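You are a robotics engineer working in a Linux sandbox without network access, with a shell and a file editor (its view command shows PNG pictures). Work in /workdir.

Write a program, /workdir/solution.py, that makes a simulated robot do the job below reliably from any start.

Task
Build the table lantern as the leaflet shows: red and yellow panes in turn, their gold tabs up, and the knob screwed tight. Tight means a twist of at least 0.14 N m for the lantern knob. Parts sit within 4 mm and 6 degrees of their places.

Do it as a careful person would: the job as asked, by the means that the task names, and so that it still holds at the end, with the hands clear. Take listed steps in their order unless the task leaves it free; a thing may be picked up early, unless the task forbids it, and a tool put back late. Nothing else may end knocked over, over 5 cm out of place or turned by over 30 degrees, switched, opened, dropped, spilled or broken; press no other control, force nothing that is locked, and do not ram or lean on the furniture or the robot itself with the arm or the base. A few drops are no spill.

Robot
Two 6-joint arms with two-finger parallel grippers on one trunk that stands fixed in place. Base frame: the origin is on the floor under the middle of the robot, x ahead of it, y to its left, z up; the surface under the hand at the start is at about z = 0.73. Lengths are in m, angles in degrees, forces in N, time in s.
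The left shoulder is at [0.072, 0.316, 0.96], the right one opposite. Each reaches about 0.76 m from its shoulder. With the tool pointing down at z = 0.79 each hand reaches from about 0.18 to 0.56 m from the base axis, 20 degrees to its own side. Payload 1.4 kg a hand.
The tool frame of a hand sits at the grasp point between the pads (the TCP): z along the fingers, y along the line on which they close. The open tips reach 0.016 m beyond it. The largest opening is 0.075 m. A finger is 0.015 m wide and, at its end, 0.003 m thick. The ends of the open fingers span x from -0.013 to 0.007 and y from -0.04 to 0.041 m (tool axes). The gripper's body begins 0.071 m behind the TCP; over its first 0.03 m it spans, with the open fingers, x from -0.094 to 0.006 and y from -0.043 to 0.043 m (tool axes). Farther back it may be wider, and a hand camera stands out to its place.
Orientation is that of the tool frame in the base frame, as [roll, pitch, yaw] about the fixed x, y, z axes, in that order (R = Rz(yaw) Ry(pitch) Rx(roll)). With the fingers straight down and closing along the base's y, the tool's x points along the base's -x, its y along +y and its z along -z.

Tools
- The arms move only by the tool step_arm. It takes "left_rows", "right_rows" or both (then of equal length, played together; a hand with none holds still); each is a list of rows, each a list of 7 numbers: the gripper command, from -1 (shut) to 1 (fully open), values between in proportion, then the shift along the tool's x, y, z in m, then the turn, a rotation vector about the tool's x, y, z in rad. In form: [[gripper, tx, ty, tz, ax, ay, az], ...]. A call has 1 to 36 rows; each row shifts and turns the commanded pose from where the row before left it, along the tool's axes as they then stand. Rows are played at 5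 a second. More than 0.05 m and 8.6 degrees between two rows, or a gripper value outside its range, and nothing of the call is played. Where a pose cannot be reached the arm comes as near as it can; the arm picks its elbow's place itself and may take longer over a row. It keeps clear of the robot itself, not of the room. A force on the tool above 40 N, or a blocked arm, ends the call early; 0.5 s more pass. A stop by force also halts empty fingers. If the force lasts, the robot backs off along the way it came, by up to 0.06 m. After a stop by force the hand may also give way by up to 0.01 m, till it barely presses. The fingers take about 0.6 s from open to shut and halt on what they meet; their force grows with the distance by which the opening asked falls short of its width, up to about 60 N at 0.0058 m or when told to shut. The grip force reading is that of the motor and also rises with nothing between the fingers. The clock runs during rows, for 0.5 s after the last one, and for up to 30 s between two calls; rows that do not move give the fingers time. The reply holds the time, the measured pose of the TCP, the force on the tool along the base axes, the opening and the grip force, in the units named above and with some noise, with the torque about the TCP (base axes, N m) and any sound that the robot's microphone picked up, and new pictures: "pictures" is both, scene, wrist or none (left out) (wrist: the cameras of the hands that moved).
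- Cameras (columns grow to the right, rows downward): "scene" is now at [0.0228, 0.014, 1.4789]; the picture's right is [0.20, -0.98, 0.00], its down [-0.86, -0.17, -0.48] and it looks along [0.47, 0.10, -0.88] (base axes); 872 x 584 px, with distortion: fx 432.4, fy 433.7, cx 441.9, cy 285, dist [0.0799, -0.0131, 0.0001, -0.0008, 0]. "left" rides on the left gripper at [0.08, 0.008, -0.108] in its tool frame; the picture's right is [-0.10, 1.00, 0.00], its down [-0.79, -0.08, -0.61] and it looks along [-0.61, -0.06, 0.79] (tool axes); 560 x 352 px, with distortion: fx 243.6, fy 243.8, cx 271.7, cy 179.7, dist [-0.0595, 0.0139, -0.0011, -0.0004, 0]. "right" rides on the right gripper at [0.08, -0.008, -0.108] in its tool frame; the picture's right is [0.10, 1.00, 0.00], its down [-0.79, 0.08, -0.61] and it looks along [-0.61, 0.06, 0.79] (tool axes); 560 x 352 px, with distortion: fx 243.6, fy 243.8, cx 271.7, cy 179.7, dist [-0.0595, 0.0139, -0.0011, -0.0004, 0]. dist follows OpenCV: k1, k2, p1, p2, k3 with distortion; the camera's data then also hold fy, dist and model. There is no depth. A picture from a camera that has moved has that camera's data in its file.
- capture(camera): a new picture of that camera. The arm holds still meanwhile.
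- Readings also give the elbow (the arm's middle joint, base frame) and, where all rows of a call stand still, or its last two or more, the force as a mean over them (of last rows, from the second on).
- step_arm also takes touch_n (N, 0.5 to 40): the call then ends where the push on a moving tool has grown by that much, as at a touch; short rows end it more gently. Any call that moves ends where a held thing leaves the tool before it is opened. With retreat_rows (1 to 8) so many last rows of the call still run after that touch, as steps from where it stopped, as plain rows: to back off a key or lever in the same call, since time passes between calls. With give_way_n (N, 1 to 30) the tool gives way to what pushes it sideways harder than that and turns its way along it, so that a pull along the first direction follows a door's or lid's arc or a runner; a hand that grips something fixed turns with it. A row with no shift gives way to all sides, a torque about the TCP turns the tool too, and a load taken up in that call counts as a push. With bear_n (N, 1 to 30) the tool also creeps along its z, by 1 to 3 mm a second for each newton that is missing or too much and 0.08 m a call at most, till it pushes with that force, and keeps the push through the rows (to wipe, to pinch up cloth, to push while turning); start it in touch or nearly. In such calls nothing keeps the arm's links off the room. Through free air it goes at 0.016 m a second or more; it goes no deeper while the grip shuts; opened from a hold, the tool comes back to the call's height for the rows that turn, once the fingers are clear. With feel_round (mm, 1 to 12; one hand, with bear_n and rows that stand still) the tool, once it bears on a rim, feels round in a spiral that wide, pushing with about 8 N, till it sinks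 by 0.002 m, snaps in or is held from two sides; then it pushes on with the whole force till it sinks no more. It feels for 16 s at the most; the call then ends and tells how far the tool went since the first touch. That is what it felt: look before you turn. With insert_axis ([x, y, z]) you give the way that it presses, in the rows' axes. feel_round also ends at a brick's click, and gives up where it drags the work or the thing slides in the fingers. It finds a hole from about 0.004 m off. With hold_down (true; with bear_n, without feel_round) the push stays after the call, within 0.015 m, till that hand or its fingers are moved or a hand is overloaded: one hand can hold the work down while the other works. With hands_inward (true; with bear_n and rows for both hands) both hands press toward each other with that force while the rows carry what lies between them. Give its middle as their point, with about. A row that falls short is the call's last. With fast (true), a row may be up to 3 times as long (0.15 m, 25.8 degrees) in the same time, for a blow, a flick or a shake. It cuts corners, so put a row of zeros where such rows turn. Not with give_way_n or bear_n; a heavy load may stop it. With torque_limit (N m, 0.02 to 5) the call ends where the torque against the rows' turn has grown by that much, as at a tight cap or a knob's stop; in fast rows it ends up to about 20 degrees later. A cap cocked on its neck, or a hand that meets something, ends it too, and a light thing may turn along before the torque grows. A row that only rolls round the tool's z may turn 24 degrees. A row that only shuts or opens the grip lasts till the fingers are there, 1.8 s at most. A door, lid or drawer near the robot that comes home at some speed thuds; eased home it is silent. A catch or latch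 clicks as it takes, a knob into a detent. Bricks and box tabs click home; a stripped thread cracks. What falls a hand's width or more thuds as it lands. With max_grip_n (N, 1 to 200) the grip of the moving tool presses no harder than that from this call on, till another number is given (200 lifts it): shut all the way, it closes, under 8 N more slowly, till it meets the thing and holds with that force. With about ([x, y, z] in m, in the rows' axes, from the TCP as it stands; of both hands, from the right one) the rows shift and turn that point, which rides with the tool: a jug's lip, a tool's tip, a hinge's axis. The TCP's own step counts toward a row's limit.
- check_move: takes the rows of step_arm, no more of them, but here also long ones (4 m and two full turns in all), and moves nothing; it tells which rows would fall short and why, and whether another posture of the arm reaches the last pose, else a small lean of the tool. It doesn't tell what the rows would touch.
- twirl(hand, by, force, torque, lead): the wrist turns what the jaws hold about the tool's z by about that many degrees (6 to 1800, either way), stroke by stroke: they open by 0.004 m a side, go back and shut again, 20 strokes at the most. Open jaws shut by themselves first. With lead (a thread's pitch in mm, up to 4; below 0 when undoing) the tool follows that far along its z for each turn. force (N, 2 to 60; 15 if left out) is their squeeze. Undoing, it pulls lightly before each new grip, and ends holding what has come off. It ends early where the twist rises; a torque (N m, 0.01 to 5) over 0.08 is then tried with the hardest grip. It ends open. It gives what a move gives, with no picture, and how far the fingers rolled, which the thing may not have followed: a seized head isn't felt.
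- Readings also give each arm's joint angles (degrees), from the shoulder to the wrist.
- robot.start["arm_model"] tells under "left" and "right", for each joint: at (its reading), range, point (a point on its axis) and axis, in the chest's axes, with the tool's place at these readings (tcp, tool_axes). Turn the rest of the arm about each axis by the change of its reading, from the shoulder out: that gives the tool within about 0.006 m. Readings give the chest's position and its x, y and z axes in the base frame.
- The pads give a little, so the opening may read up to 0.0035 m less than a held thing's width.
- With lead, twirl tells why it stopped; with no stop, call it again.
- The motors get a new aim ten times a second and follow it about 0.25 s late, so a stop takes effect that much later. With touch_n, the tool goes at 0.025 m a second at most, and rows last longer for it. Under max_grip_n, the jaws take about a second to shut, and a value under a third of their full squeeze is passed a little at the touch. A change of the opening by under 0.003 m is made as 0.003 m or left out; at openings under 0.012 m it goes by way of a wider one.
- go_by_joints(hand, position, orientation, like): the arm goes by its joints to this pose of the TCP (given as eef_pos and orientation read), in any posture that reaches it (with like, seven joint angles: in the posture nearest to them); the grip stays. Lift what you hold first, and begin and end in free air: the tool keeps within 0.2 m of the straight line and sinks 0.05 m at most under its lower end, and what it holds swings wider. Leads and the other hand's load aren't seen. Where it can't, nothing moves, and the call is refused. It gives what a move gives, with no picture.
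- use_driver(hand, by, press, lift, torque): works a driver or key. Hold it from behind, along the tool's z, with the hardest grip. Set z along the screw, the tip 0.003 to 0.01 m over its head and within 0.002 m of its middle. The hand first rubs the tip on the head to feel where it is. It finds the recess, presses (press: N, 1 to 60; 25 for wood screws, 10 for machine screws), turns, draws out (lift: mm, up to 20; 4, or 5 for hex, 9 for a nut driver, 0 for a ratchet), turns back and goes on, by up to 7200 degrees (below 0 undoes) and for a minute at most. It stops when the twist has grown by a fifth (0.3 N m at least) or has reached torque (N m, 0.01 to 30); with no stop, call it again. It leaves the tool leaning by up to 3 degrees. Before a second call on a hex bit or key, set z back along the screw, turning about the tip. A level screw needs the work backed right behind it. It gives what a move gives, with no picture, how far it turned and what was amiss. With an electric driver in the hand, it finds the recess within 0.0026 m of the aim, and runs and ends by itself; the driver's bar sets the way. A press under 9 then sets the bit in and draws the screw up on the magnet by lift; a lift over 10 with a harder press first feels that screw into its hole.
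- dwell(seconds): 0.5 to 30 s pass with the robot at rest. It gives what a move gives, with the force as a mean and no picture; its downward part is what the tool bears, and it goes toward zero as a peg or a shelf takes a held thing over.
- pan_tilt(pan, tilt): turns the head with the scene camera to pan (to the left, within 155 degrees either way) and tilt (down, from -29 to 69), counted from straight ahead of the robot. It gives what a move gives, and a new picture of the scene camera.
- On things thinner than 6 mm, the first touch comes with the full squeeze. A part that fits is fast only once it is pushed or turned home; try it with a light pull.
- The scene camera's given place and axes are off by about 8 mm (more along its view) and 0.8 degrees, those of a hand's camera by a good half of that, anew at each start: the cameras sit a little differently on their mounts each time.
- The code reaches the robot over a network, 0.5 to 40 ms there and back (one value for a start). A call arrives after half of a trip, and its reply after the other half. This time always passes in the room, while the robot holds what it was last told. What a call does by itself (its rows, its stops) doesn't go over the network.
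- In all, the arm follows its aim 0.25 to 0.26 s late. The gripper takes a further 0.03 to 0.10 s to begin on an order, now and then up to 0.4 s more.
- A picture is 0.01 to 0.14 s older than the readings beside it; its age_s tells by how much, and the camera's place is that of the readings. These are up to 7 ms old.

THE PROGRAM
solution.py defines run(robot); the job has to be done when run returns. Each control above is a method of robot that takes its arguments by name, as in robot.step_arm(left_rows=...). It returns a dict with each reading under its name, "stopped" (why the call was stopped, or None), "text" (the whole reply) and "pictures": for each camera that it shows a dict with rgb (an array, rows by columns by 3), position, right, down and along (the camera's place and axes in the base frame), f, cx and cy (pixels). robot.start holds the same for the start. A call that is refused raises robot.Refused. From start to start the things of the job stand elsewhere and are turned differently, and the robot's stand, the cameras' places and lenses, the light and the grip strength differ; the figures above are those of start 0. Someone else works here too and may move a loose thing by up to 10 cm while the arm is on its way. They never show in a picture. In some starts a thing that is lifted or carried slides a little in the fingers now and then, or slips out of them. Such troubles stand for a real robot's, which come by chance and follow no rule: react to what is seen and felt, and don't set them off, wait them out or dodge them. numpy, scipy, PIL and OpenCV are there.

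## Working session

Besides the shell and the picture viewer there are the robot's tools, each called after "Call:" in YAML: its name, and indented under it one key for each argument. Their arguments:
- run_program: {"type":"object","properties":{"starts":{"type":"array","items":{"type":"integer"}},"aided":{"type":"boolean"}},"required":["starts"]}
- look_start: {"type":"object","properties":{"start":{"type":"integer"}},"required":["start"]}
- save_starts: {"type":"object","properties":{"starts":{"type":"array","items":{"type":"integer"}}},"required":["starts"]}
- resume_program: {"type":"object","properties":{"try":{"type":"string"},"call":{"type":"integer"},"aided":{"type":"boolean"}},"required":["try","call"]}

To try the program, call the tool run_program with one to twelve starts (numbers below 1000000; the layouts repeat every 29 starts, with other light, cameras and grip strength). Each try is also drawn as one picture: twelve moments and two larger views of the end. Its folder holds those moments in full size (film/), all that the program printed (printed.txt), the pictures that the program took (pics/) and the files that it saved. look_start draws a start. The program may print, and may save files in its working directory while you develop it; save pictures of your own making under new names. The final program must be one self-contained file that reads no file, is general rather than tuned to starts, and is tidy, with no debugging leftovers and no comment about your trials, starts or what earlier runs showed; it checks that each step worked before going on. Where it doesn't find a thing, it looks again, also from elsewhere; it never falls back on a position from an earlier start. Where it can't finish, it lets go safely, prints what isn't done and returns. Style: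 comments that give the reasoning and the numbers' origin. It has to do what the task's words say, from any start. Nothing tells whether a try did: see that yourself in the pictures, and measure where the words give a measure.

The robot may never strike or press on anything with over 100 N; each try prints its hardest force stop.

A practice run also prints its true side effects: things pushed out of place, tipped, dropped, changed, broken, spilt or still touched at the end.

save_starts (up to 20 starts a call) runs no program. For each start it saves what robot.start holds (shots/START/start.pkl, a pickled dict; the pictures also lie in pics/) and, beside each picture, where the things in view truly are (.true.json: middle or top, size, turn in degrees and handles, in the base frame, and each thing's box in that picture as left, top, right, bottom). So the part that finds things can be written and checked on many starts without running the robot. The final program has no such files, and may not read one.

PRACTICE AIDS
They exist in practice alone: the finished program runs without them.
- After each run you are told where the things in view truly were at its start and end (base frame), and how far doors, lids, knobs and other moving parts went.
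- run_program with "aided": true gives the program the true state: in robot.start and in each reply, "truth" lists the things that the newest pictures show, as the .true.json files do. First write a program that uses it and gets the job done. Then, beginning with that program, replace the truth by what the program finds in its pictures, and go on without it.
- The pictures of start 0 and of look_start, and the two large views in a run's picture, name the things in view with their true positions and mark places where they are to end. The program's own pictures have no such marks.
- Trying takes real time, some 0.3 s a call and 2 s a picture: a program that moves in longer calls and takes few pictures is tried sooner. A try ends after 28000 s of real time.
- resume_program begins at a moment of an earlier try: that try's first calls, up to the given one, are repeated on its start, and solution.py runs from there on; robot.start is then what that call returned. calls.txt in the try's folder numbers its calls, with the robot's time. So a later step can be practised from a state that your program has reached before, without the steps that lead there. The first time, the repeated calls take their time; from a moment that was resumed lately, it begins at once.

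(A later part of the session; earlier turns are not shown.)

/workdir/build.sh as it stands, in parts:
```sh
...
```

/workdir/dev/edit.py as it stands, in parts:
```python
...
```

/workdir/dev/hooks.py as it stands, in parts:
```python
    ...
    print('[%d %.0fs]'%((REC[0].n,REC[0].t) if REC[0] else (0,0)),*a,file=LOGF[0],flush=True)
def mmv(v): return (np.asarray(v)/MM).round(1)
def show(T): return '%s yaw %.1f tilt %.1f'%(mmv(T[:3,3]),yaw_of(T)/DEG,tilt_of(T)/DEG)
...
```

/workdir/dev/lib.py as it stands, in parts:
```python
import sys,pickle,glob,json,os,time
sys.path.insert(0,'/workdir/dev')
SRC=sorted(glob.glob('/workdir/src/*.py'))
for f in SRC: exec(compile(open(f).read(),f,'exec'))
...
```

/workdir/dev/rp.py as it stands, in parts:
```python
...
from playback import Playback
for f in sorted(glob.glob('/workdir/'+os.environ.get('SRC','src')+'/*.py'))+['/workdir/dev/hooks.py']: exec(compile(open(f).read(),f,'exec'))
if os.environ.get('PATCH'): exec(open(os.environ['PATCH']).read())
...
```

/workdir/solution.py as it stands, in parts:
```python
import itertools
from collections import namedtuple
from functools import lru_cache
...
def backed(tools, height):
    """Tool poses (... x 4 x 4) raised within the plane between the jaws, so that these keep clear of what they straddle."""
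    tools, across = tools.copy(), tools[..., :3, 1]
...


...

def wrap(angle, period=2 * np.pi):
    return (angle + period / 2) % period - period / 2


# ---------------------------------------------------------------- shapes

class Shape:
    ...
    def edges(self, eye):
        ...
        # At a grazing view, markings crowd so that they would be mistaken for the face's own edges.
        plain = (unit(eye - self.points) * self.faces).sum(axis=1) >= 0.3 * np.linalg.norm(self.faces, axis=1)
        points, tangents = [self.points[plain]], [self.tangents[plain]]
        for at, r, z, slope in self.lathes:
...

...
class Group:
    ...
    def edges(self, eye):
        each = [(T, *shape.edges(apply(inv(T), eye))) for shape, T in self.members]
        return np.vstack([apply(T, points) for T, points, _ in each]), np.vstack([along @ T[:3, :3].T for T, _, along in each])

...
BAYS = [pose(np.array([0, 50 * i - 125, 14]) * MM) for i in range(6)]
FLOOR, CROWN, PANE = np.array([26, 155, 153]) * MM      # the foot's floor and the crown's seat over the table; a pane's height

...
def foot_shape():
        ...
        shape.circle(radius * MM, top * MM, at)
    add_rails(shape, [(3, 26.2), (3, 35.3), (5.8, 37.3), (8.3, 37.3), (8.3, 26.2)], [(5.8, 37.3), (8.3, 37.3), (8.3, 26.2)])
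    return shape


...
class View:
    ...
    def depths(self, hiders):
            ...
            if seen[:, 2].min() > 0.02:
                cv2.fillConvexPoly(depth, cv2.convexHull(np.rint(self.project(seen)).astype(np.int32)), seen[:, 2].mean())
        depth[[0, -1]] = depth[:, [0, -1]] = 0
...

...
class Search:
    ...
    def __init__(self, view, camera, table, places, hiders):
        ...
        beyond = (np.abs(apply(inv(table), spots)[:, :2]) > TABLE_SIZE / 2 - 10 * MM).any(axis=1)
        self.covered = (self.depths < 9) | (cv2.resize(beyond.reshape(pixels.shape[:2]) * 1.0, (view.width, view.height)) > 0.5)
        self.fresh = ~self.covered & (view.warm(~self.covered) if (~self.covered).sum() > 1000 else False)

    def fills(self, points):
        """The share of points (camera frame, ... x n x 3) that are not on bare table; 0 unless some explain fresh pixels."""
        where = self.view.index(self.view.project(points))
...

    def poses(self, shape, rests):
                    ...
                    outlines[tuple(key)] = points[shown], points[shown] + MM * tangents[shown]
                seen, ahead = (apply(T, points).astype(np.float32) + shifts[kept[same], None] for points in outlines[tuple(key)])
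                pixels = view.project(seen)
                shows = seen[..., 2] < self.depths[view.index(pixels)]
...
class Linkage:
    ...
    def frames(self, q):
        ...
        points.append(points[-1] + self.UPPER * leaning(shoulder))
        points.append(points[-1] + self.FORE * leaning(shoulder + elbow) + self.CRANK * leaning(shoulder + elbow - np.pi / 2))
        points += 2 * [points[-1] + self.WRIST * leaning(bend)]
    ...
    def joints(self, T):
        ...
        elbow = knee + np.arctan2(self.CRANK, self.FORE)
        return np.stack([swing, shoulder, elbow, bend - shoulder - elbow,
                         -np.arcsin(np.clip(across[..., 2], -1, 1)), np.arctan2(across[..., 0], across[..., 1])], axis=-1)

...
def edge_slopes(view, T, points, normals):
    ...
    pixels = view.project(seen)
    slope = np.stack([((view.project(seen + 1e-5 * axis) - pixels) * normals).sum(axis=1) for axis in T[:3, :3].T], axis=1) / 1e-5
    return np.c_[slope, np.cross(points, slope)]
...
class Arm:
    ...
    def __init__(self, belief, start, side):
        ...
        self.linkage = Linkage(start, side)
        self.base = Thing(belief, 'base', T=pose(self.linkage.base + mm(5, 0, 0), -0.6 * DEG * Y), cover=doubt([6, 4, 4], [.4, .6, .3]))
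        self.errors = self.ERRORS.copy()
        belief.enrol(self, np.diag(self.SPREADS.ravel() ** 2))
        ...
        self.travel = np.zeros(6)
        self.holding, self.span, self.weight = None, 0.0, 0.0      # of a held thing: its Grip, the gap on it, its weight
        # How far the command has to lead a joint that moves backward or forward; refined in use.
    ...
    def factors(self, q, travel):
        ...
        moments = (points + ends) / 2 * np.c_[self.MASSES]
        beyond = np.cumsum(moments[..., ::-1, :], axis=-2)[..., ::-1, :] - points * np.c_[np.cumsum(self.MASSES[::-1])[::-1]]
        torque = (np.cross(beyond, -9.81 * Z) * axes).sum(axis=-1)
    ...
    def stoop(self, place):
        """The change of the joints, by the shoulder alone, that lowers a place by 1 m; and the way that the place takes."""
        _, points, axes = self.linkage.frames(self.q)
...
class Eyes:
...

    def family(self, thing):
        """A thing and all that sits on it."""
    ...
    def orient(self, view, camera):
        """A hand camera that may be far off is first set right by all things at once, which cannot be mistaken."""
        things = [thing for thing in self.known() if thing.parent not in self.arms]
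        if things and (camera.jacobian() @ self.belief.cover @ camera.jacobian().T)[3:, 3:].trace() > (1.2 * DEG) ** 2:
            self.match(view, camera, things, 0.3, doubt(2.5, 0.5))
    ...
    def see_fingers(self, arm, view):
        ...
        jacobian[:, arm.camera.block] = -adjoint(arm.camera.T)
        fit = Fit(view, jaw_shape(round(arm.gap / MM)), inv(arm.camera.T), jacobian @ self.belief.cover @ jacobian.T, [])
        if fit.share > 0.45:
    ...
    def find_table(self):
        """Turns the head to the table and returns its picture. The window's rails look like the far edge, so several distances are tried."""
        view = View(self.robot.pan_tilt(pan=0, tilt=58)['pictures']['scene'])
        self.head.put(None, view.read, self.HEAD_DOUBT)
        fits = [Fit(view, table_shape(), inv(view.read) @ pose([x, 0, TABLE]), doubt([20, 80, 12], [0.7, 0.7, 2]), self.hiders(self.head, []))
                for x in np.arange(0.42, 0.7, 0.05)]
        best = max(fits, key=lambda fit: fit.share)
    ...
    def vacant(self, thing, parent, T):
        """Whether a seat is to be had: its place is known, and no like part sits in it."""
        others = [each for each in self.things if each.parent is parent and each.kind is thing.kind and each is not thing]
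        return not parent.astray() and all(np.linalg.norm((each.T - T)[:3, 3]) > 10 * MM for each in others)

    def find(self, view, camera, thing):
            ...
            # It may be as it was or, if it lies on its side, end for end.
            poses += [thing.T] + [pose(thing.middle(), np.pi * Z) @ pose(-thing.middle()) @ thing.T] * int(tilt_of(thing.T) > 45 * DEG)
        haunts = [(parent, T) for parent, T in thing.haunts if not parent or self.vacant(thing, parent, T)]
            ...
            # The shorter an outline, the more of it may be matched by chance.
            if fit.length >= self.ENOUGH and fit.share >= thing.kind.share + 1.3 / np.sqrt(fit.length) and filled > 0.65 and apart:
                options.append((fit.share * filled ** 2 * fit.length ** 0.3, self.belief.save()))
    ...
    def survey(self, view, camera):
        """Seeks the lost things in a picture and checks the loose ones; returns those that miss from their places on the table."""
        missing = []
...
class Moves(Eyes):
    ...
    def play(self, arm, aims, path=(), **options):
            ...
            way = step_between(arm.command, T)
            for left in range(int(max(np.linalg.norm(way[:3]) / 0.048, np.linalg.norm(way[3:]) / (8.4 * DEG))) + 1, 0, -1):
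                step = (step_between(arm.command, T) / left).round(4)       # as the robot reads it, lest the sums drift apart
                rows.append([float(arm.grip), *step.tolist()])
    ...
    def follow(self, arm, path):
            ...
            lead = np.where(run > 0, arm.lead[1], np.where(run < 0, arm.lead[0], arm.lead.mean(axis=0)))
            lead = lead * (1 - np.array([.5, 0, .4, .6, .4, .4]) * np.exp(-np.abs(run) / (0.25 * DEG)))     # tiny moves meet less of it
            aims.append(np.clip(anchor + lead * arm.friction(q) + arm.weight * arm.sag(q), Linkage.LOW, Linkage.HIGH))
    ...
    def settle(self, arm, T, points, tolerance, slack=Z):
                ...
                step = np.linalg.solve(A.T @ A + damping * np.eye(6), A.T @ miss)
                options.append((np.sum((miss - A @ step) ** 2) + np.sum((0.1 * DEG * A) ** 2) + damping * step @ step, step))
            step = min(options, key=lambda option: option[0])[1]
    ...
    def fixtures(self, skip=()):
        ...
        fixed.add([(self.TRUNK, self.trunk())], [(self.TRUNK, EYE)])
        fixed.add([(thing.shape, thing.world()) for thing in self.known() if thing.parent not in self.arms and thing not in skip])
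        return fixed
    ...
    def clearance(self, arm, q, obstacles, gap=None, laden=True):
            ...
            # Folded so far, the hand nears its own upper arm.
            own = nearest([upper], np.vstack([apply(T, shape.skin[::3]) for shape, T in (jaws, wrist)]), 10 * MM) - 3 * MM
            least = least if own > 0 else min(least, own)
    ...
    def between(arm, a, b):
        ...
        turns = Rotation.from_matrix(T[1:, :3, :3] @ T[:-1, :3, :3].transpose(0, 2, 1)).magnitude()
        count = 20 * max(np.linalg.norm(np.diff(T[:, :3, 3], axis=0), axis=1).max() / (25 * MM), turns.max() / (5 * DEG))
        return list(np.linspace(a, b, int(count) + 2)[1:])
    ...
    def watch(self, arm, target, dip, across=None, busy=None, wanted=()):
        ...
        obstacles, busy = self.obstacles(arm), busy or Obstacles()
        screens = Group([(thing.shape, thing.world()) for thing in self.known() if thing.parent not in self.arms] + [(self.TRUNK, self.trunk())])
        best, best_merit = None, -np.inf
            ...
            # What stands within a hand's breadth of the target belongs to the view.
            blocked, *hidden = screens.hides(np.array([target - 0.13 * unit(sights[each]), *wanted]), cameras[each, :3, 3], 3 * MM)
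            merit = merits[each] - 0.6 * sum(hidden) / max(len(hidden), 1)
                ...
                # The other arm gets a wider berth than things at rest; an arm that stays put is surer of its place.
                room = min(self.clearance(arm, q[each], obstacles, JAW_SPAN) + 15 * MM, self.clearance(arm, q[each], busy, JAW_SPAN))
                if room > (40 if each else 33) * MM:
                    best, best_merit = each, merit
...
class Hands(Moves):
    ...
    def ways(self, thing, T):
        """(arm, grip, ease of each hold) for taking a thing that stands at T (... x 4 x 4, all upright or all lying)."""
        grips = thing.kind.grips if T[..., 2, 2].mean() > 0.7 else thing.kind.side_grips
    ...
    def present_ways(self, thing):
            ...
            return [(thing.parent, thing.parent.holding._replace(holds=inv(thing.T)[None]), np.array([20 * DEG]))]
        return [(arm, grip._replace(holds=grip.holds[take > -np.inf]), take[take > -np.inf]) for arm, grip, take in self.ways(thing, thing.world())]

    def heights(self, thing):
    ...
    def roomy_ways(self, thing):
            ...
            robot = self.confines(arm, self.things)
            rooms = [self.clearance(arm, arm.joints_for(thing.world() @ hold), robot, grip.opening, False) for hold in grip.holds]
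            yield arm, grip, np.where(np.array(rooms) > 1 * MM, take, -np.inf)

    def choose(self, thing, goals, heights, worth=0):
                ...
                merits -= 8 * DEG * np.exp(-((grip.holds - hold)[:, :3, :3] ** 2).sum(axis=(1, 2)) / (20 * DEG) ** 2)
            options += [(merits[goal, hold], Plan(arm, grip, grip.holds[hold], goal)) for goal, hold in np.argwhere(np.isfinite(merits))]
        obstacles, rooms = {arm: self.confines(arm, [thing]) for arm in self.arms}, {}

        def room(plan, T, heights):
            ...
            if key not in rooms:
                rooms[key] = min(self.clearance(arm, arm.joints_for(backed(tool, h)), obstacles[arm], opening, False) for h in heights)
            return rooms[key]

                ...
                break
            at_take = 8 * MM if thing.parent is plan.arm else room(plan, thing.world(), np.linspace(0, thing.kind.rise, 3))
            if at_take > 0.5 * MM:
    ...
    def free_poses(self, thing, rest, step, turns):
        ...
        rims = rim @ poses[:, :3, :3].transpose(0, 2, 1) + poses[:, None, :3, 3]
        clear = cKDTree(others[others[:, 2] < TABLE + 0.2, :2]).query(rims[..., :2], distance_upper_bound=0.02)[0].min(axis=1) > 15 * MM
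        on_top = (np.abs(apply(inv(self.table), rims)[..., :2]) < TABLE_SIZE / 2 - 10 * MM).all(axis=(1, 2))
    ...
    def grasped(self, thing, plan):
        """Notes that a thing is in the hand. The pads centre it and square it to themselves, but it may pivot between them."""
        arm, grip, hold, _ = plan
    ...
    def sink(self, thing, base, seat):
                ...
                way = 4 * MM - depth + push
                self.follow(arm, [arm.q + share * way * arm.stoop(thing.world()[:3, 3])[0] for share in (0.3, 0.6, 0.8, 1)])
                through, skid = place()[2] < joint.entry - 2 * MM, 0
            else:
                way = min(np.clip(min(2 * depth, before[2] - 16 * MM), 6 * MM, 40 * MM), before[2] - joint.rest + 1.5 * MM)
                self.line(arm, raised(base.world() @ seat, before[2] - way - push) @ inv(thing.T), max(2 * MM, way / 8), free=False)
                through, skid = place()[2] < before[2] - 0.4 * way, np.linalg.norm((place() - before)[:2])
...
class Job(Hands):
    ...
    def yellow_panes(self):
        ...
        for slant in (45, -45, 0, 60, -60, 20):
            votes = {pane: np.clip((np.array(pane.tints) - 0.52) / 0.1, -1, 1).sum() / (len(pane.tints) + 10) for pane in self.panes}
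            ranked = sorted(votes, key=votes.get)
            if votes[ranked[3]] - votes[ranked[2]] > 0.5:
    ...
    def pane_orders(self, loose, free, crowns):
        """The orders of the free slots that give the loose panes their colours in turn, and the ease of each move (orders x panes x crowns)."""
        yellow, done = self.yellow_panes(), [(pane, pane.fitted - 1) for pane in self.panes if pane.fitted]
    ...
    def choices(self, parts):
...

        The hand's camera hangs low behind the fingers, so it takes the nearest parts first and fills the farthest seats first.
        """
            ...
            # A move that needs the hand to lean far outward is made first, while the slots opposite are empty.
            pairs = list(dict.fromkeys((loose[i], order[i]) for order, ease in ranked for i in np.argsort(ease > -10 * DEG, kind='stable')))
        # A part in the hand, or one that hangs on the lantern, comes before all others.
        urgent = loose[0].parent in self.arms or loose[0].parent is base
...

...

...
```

```bash
cd /workdir/dev; cat > /tmp/tidy1.py <<'EOF'
import sys; sys.path.insert(0,'/workdir/dev')
from edit import *
sub('a_head','import itertools\n','''"""Builds the table lantern: candle, six posts, crown, six panes in turn, roof and knob.

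The arms' readings are off by far more than the parts' fits allow, so the cameras guide every move. Edge models
of the parts are matched to the pictures, and one filter learns from them where the parts, the cameras and the
arms truly are. One hand takes and fits a part while the other looks on from the side. A step counts as done
only when the pictures show it; otherwise the robot looks everything over and tries again.

Poses are 4 x 4 matrices; lengths are in m and angles in radians unless a comment says otherwise.
"""
import itertools
''')
sub('a_head','"""Tool poses (... x 4 x 4) raised within the plane between the jaws, so that these keep clear of what they straddle."""',
 '"""Tool poses (... x 4 x 4) raised in the plane between the jaws, which so keep clear of what they straddle."""')
sub('a_head','''

def wrap(angle, period=2 * np.pi):
    return (angle + period / 2) % period - period / 2
''','')
sub('b_shape','''        return np.vstack([apply(T, points) for T, points, _ in each]), np.vstack([along @ T[:3, :3].T for T, _, along in each])''',
'''        return (np.vstack([apply(T, points) for T, points, _ in each]),
                np.vstack([tangents @ T[:3, :3].T for T, _, tangents in each]))''')
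sub('c_parts','''FLOOR, CROWN, PANE = np.array([26, 155, 153]) * MM      # the foot's floor and the crown's seat over the table; a pane's height''',
'''# The heights of the foot's floor and of the crown's seat over the table, and a pane's own height.
FLOOR, CROWN, PANE = np.array([26, 155, 153]) * MM''')
sub('c_parts','''(8.3, 37.3), (8.3, 26.2)], [(5.8, 37.3)''','''(8.3, 37.3), (8.3, 26.2)],
              [(5.8, 37.3)''')
sub('d_view','''                cv2.fillConvexPoly(depth, cv2.convexHull(np.rint(self.project(seen)).astype(np.int32)), seen[:, 2].mean())''',
'''                outline = cv2.convexHull(np.rint(self.project(seen)).astype(np.int32))
                cv2.fillConvexPoly(depth, outline, seen[:, 2].mean())''')
sub('d_view','''        self.covered = (self.depths < 9) | (cv2.resize(beyond.reshape(pixels.shape[:2]) * 1.0, (view.width, view.height)) > 0.5)''',
'''        beyond = cv2.resize(beyond.reshape(pixels.shape[:2]) * 1.0, (view.width, view.height)) > 0.5
        self.covered = (self.depths < 9) | beyond''')
sub('d_view','"""The share of points (camera frame, ... x n x 3) that are not on bare table; 0 unless some explain fresh pixels."""',
 '"""The share of points (camera frame, ... x n x 3) off the bare table; 0 unless some explain fresh pixels."""')
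sub('d_view','''shifts[kept[same], None] for points in outlines''','''shifts[kept[same], None]
                               for points in outlines''')
sub('e_a_kin','''        points.append(points[-1] + self.FORE * leaning(shoulder + elbow) + self.CRANK * leaning(shoulder + elbow - np.pi / 2))''',
'''        fore = shoulder + elbow
        points.append(points[-1] + self.FORE * leaning(fore) + self.CRANK * leaning(fore - np.pi / 2))''')
sub('e_a_kin','''        return np.stack([swing, shoulder, elbow, bend - shoulder - elbow,
                         -np.arcsin(np.clip(across[..., 2], -1, 1)), np.arctan2(across[..., 0], across[..., 1])], axis=-1)''',
'''        yaw, roll = -np.arcsin(np.clip(across[..., 2], -1, 1)), np.arctan2(across[..., 0], across[..., 1])
        return np.stack([swing, shoulder, elbow, bend - shoulder - elbow, yaw, roll], axis=-1)''')
sub('f_belief','''.sum(axis=1) for axis in T[:3, :3].T], axis=1) / 1e-5''','''.sum(axis=1)
                      for axis in T[:3, :3].T], axis=1) / 1e-5''')
sub('g_arm','''-0.6 * DEG * Y), cover=doubt([6, 4, 4]''','''-0.6 * DEG * Y),
                          cover=doubt([6, 4, 4]''')
sub('g_arm','''None, 0.0, 0.0      # of a held thing: its Grip, the gap on it, its weight''','''None, 0.0, 0.0       # a held thing's Grip, the gap on it, its weight''')
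sub('g_arm','''        beyond = np.cumsum(moments[..., ::-1, :], axis=-2)[..., ::-1, :] - points * np.c_[np.cumsum(self.MASSES[::-1])[::-1]]''',
'''        carried = np.c_[np.cumsum(self.MASSES[::-1])[::-1]]
        beyond = np.cumsum(moments[..., ::-1, :], axis=-2)[..., ::-1, :] - points * carried''')
sub('g_arm','"""The change of the joints, by the shoulder alone, that lowers a place by 1 m; and the way that the place takes."""',
 '"""The change of the joints, by the shoulder alone, that lowers a place by 1 m; and the way that it takes."""')
sub('h_eyes','''        fit = Fit(view, jaw_shape(round(arm.gap / MM)), inv(arm.camera.T), jacobian @ self.belief.cover @ jacobian.T, [])''',
'''        cover = jacobian @ self.belief.cover @ jacobian.T
        fit = Fit(view, jaw_shape(round(arm.gap / MM)), inv(arm.camera.T), cover, [])''')
sub('h_eyes','''"""Turns the head to the table and returns its picture. The window's rails look like the far edge, so several distances are tried."""''',
 '''"""Turns the head to the table, places that by its edges, and returns the picture."""''')
sub('h_eyes','''        fits = [Fit(view, table_shape(), inv(view.read) @ pose([x, 0, TABLE]), doubt([20, 80, 12], [0.7, 0.7, 2]), self.hiders(self.head, []))
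                for x in np.arange(0.42, 0.7, 0.05)]''','''        # The window's rails look like the far edge, so several distances are tried.
        cover, hiders = doubt([20, 80, 12], [0.7, 0.7, 2]), self.hiders(self.head, [])
        fits = [Fit(view, table_shape(), inv(view.read) @ pose([x, 0, TABLE]), cover, hiders)
                for x in np.arange(0.42, 0.7, 0.05)]''')
sub('h_eyes','''        others = [each for each in self.things if each.parent is parent and each.kind is thing.kind and each is not thing]''',
'''        others = [each for each in self.things
                  if each.parent is parent and each.kind is thing.kind and each is not thing]''')
sub('h_eyes','''            poses += [thing.T] + [pose(thing.middle(), np.pi * Z) @ pose(-thing.middle()) @ thing.T] * int(tilt_of(thing.T) > 45 * DEG)''',
'''            poses.append(thing.T)
            if tilt_of(thing.T) > 45 * DEG:
                poses.append(pose(thing.middle(), np.pi * Z) @ pose(-thing.middle()) @ thing.T)''')
sub('h_eyes','''            if fit.length >= self.ENOUGH and fit.share >= thing.kind.share + 1.3 / np.sqrt(fit.length) and filled > 0.65 and apart:''',
'''            shows = fit.length >= self.ENOUGH and fit.share >= thing.kind.share + 1.3 / np.sqrt(fit.length)
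            if shows and filled > 0.65 and apart:''')
sub('h_eyes','"""Seeks the lost things in a picture and checks the loose ones; returns those that miss from their places on the table."""',
 '"""Seeks the lost things in a picture and checks the loose ones; returns those gone from their places."""')
sub('i_moves','''            for left in range(int(max(np.linalg.norm(way[:3]) / 0.048, np.linalg.norm(way[3:]) / (8.4 * DEG))) + 1, 0, -1):
                step = (step_between(arm.command, T) / left).round(4)       # as the robot reads it, lest the sums drift apart''',
'''            count = int(max(np.linalg.norm(way[:3]) / 0.048, np.linalg.norm(way[3:]) / (8.4 * DEG))) + 1
            for left in range(count, 0, -1):
                # Rounded as the robot reads it, lest its sum of the rows and ours drift apart.
                step = (step_between(arm.command, T) / left).round(4)''')
sub('i_moves','''            lead = lead * (1 - np.array([.5, 0, .4, .6, .4, .4]) * np.exp(-np.abs(run) / (0.25 * DEG)))     # tiny moves meet less of it''',
'''            # Tiny moves meet less of the friction.
            lead = lead * (1 - np.array([.5, 0, .4, .6, .4, .4]) * np.exp(-np.abs(run) / (0.25 * DEG)))''')
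sub('i_moves','''                options.append((np.sum((miss - A @ step) ** 2) + np.sum((0.1 * DEG * A) ** 2) + damping * step @ step, step))''',
'''                cost = np.sum((miss - A @ step) ** 2) + np.sum((0.1 * DEG * A) ** 2) + damping * step @ step
                options.append((cost, step))''')
sub('i_moves','''        fixed.add([(thing.shape, thing.world()) for thing in self.known() if thing.parent not in self.arms and thing not in skip])''',
'''        fixed.add([(thing.shape, thing.world()) for thing in self.resting() if thing not in skip])''')
sub('h_eyes','''    def family(self, thing):''','''    def resting(self):
        """The known things that are in neither hand."""
        return [thing for thing in self.known() if thing.parent not in self.arms]

    def family(self, thing):''')
sub('h_eyes','''        things = [thing for thing in self.known() if thing.parent not in self.arms]
        if things and''','''        things = self.resting()
        if things and''')
sub('i_moves','''            own = nearest([upper], np.vstack([apply(T, shape.skin[::3]) for shape, T in (jaws, wrist)]), 10 * MM) - 3 * MM''',
'''            hand = np.vstack([apply(T, shape.skin[::3]) for shape, T in (jaws, wrist)])
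            own = nearest([upper], hand, 10 * MM) - 3 * MM''')
sub('i_moves','''        count = 20 * max(np.linalg.norm(np.diff(T[:, :3, 3], axis=0), axis=1).max() / (25 * MM), turns.max() / (5 * DEG))''',
'''        shifts = np.linalg.norm(np.diff(T[:, :3, 3], axis=0), axis=1)
        count = 20 * max(shifts.max() / (25 * MM), turns.max() / (5 * DEG))''')
sub('i_moves','''for thing in self.known() if thing.parent not in self.arms] + [(self.TRUNK, self.trunk())])''','''for thing in self.resting()] + [(self.TRUNK, self.trunk())])''')
sub('i_moves','''            blocked, *hidden = screens.hides(np.array([target - 0.13 * unit(sights[each]), *wanted]), cameras[each, :3, 3], 3 * MM)''',
'''            points = np.array([target - 0.13 * unit(sights[each]), *wanted])
            blocked, *hidden = screens.hides(points, cameras[each, :3, 3], 3 * MM)''')
sub('i_moves','''JAW_SPAN) + 15 * MM, self.clearance(arm, q[each], busy''','''JAW_SPAN) + 15 * MM,
                           self.clearance(arm, q[each], busy''')
sub('j_hands','"""(arm, grip, ease of each hold) for taking a thing that stands at T (... x 4 x 4, all upright or all lying)."""',
 '"""(arm, grip, ease of each hold) for taking a thing at T (... x 4 x 4, all upright or all lying)."""')
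sub('j_hands','''take[take > -np.inf]) for arm, grip, take in self.ways''','''take[take > -np.inf])
                for arm, grip, take in self.ways''')
sub('j_hands','''robot, grip.opening, False) for hold in grip.holds]''','''robot, grip.opening, False)
                     for hold in grip.holds]''')
sub('j_hands','''grip.holds[hold], goal)) for goal, hold in''','''grip.holds[hold], goal))
                        for goal, hold in''')
sub('j_hands','''obstacles[arm], opening, False) for h in heights)''','''obstacles[arm], opening, False)
                                 for h in heights)''')
sub('j_hands','''            at_take = 8 * MM if thing.parent is plan.arm else room(plan, thing.world(), np.linspace(0, thing.kind.rise, 3))''',
'''            in_hand = thing.parent is plan.arm
            at_take = 8 * MM if in_hand else room(plan, thing.world(), np.linspace(0, thing.kind.rise, 3))''')
sub('j_hands','''        clear = cKDTree(others[others[:, 2] < TABLE + 0.2, :2]).query(rims[..., :2], distance_upper_bound=0.02)[0].min(axis=1) > 15 * MM''',
'''        taken = cKDTree(others[others[:, 2] < TABLE + 0.2, :2])
        clear = taken.query(rims[..., :2], distance_upper_bound=0.02)[0].min(axis=1) > 15 * MM''')
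sub('j_hands','"""Notes that a thing is in the hand. The pads centre it and square it to themselves, but it may pivot between them."""',
 '"""Notes that a thing is in the hand. The pads centre and square it, but it may pivot between them."""')
sub('j_hands','''                self.follow(arm, [arm.q + share * way * arm.stoop(thing.world()[:3, 3])[0] for share in (0.3, 0.6, 0.8, 1)])''',
'''                change, _ = arm.stoop(thing.world()[:3, 3])
                self.follow(arm, [arm.q + share * way * change for share in (0.3, 0.6, 0.8, 1)])''')
sub('j_hands','''                way = min(np.clip(min(2 * depth, before[2] - 16 * MM), 6 * MM, 40 * MM), before[2] - joint.rest + 1.5 * MM)
                self.line(arm, raised(base.world() @ seat, before[2] - way - push) @ inv(thing.T), max(2 * MM, way / 8), free=False)''',
'''                stride = np.clip(min(2 * depth, before[2] - 16 * MM), 6 * MM, 40 * MM)
                way = min(stride, before[2] - joint.rest + 1.5 * MM)
                goal = raised(base.world() @ seat, before[2] - way - push)
                self.line(arm, goal @ inv(thing.T), max(2 * MM, way / 8), free=False)''')
sub('k_job','''.sum() / (len(pane.tints) + 10) for pane in self.panes}''','''.sum() / (len(pane.tints) + 10)
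                     for pane in self.panes}''')
sub('k_job','''"""The orders of the free slots that give the loose panes their colours in turn, and the ease of each move (orders x panes x crowns)."""''',
'''"""The orders of the free slots that give the loose panes their colours in turn.

        With them comes the ease of each move (orders x panes x poses of the crown).
        """''')
sub('k_job','''The hand's camera hangs low behind the fingers, so it takes the nearest parts first and fills the farthest seats first.''',
'''The hand's camera hangs low behind the fingers, so the nearest parts are taken first and the farthest
        seats are filled first.''')
sub('k_job','''for order, ease in ranked for i in np.argsort''','''for order, ease in ranked
                                       for i in np.argsort''')
sub('k_job','''            ways = [(arm, grip, take.max(axis=0)) for arm, grip, take in self.ways(parts[0], np.array([part.world() for part in parts]))]
            if not parts[0].kind.period:        # round parts: one turn in the seat stands for all, with any heading of the hand
''','''            ways = self.ways(parts[0], np.array([part.world() for part in parts]))
            ways = [(arm, grip, take.max(axis=0)) for arm, grip, take in ways]
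            if not parts[0].kind.period:
                # For a round part, one turn in the seat stands for all, with any heading of the hand.
''')
sub('k_job','''        plan = self.choose(foot, goals, (0, 25 * MM), np.where(worth > now + 1.5 * DEG, 10 * (worth - 0.3 * shifts), -np.inf))''',
'''        worth = np.where(worth > now + 1.5 * DEG, 10 * (worth - 0.3 * shifts), -np.inf)
        plan = self.choose(foot, goals, (0, 25 * MM), worth)''')
sub('k_job','"""Lays a part on the table, or stands a pane in the rack; where given, so that it can next be brought to one of the goals."""',
 '"""Lays a part on the table, or stands a pane in the rack; so that it can then be brought to any goals given."""')
sub('k_job','''            groups.append(self.free_poses(part, rest, 40 * MM, np.arange(0, part.kind.period or 1 if upright else 360, 20) * DEG))''',
'''            turns = np.arange(0, (part.kind.period or 1) if upright else 360, 20) * DEG
            groups.append(self.free_poses(part, rest, 40 * MM, turns))''')
sub('k_job','''[:2, 3], axis=1) for thing in (part, self.foot))''','''[:2, 3], axis=1)
                            for thing in (part, self.foot))''')
sub('k_job','''                worths[-1] += 2 * np.maximum(self.prospect(self.ways(part, poses), goals, self.heights(part)), -30 * DEG)''',
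'''                onward = self.prospect(self.ways(part, poses), goals, self.heights(part))
                worths[-1] += 2 * np.maximum(onward, -30 * DEG)''')
sub('k_job','"""A jolt to the crown may let a post slip out and lean on it. Looks from both sides, and strikes such posts off."""',
 '"""A jolt may let a post slip out of the crown and lean. Looks from both sides, and strikes such posts off."""')
sub('k_job','"""Leaning posts stand up by themselves while the crown is lifted off their pins; the panes stay in its slots."""',
 '"""Leaning posts stand up by themselves while the crown is lifted off them; the panes stay in its slots."""')
sub('k_job','''for height, swing in stops] for centre, middle in''','''for height, swing in stops]
                          for centre, middle in''')
sub('k_job','"""Turns the knob stroke by stroke. The hand cannot point straight down this high, so it leans and swings round."""',
 '"""Turns the knob in strokes. The hand cannot point straight down this high, so it leans and swings round."""')
sub('k_job','''        for place in sorted(places[places[:, 0] < 0.75], key=lambda place: np.linalg.norm(place - thing.world()[:3, 3])):''',
'''        places = places[places[:, 0] < 0.75]
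        for place in sorted(places, key=lambda place: np.linalg.norm(place - thing.world()[:3, 3])):''')
sub('k_job','''"""Clears the head's view and looks everything over; what is not where it was counts as lost until it is found."""''',
 '''"""Clears the head's view and looks everything over; what is not where it was counts as lost until found."""''')
sub('k_job','''        return ['fit %d x %s' % (names.count(name), name) for name in dict.fromkeys(names)] + ['screw the knob tight'] * (not self.tight)''',
'''        steps = ['fit %d x %s' % (names.count(name), name) for name in dict.fromkeys(names)]
        return steps if self.tight else steps + ['screw the knob tight']''')
# two blank lines between the sections
import glob
for i,f in enumerate(sorted(glob.glob('/workdir/src/*.py'))):
    s=open(f).read().strip('\n')+'\n'; open(f,'w').write(('\n\n' if i else '')+s)
EOF
python3 /tmp/tidy1.py && cat > /tmp/pre.py <<'EOF'
EOF
grep -ln "wrap(" *.py | tr '\n' ' '; python3 - <<'EOF'
from edit import *
sub('/workdir/dev/hooks.py','def mmv(v):','def wrap(angle, period=2*np.pi): return (angle+period/2)%period-period/2\ndef mmv(v):')
EOF
cat lib.py | head; cd ..; ./build.sh; awk 'length>120{print NR": "length": "$0}' solution.py; grep -n " $" solution.py | head -3; grep -n "^# ---" solution.py
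```

```text
e14.py p9.py pm.py rp.py import sys,pickle,glob,json,os,time
sys.path.insert(0,'/workdir/dev')
SRC=sorted(glob.glob('/workdir/src/*.py'))
for f in SRC: exec(compile(open(f).read(),f,'exec'))
from mont import mont
np.set_printoptions(precision=4,suppress=True,linewidth=190)
def draw(view,items,box=None,s=2,gamma=0.7,flip=False,hiders=(),skin=()):
    img=(255*view.rgb**gamma).astype('uint8')[...,::-1]
    x0,y0,x1,y1=box if box is not None else (0,0,view.width,view.height); x0=max(int(x0),0);y0=max(int(y0),0);x1=int(x1);y1=int(y1)
    img=cv2.resize(img[y0:y1,x0:x1],None,fx=s,fy=s,interpolation=cv2.INTER_CUBIC)
2440 solution.py
25:# ---------------------------------------------------------------- rigid motions
117:# ---------------------------------------------------------------- shapes
259:# ---------------------------------------------------------------- the parts
459:# ---------------------------------------------------------------- pictures
654:# ---------------------------------------------------------------- kinematics
727:# ---------------------------------------------------------------- how each part is held and fitted
819:# ---------------------------------------------------------------- what is known, and how well
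995:# ---------------------------------------------------------------- the arms
1114:# ---------------------------------------------------------------- looking
1413:# ---------------------------------------------------------------- moving
1725:# ---------------------------------------------------------------- taking, fitting and setting down
2004:# ---------------------------------------------------------------- the job
```

```bash
cd /workdir; export OMP_NUM_THREADS=1 OPENBLAS_NUM_THREADS=1; (HOOKS=1 timeout 500 python3 dev/sim.py 6 2>&1 | tail -4 | cut -c1-300) & (ERR=3 timeout 500 python3 dev/sim.py 14 11 2>&1 | tail -6 | cut -c1-300); wait; ./build.sh events full; rm -rf src_v10; cp -r src src_v10
```

```text
6 [1000. 1000.] sim 797 cpu 168 calls 358 pics 262 foot[354 145] conv 13.0 [knob->[ 276 -120]] caR25/18 poL5/15 poL5/20 poL25/33 poL25/39 poL25/39 poL25/39 crL20/35 paL30/20 paL30/19 paL25/17 paL25/18 paL35/16 paL30/17 roR40/18 knR80/36 screwL 17
14 [1000. 1000.] sim 761 cpu 89 calls 349 pics 262 foot[366 -61] conv -10.0 best 11.8 of 594 [foot->[335 -45]] caR25/35 poL25/17 poL25/21 poL25/22 poL25/30 poL25/31 poL25/35 crR20/31 paL30/15 paL30/13 paL30/15 paL45/16 paL35/17 paL45/15 roR40/32 knR45/20 screwR 17
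11 [1000. 1000.] sim 747 cpu 80 calls 341 pics 254 foot[315  22] conv 14.9 caR25/32 poL25/25 poL25/28 poL25/30 poL25/35 poL25/37 poL25/39 crR20/29 paL30/15 paL30/15 paL25/17 paL25/19 paL30/15 paL25/17 roR25/23 knR50/33 screwL 17
2593 solution.py
```

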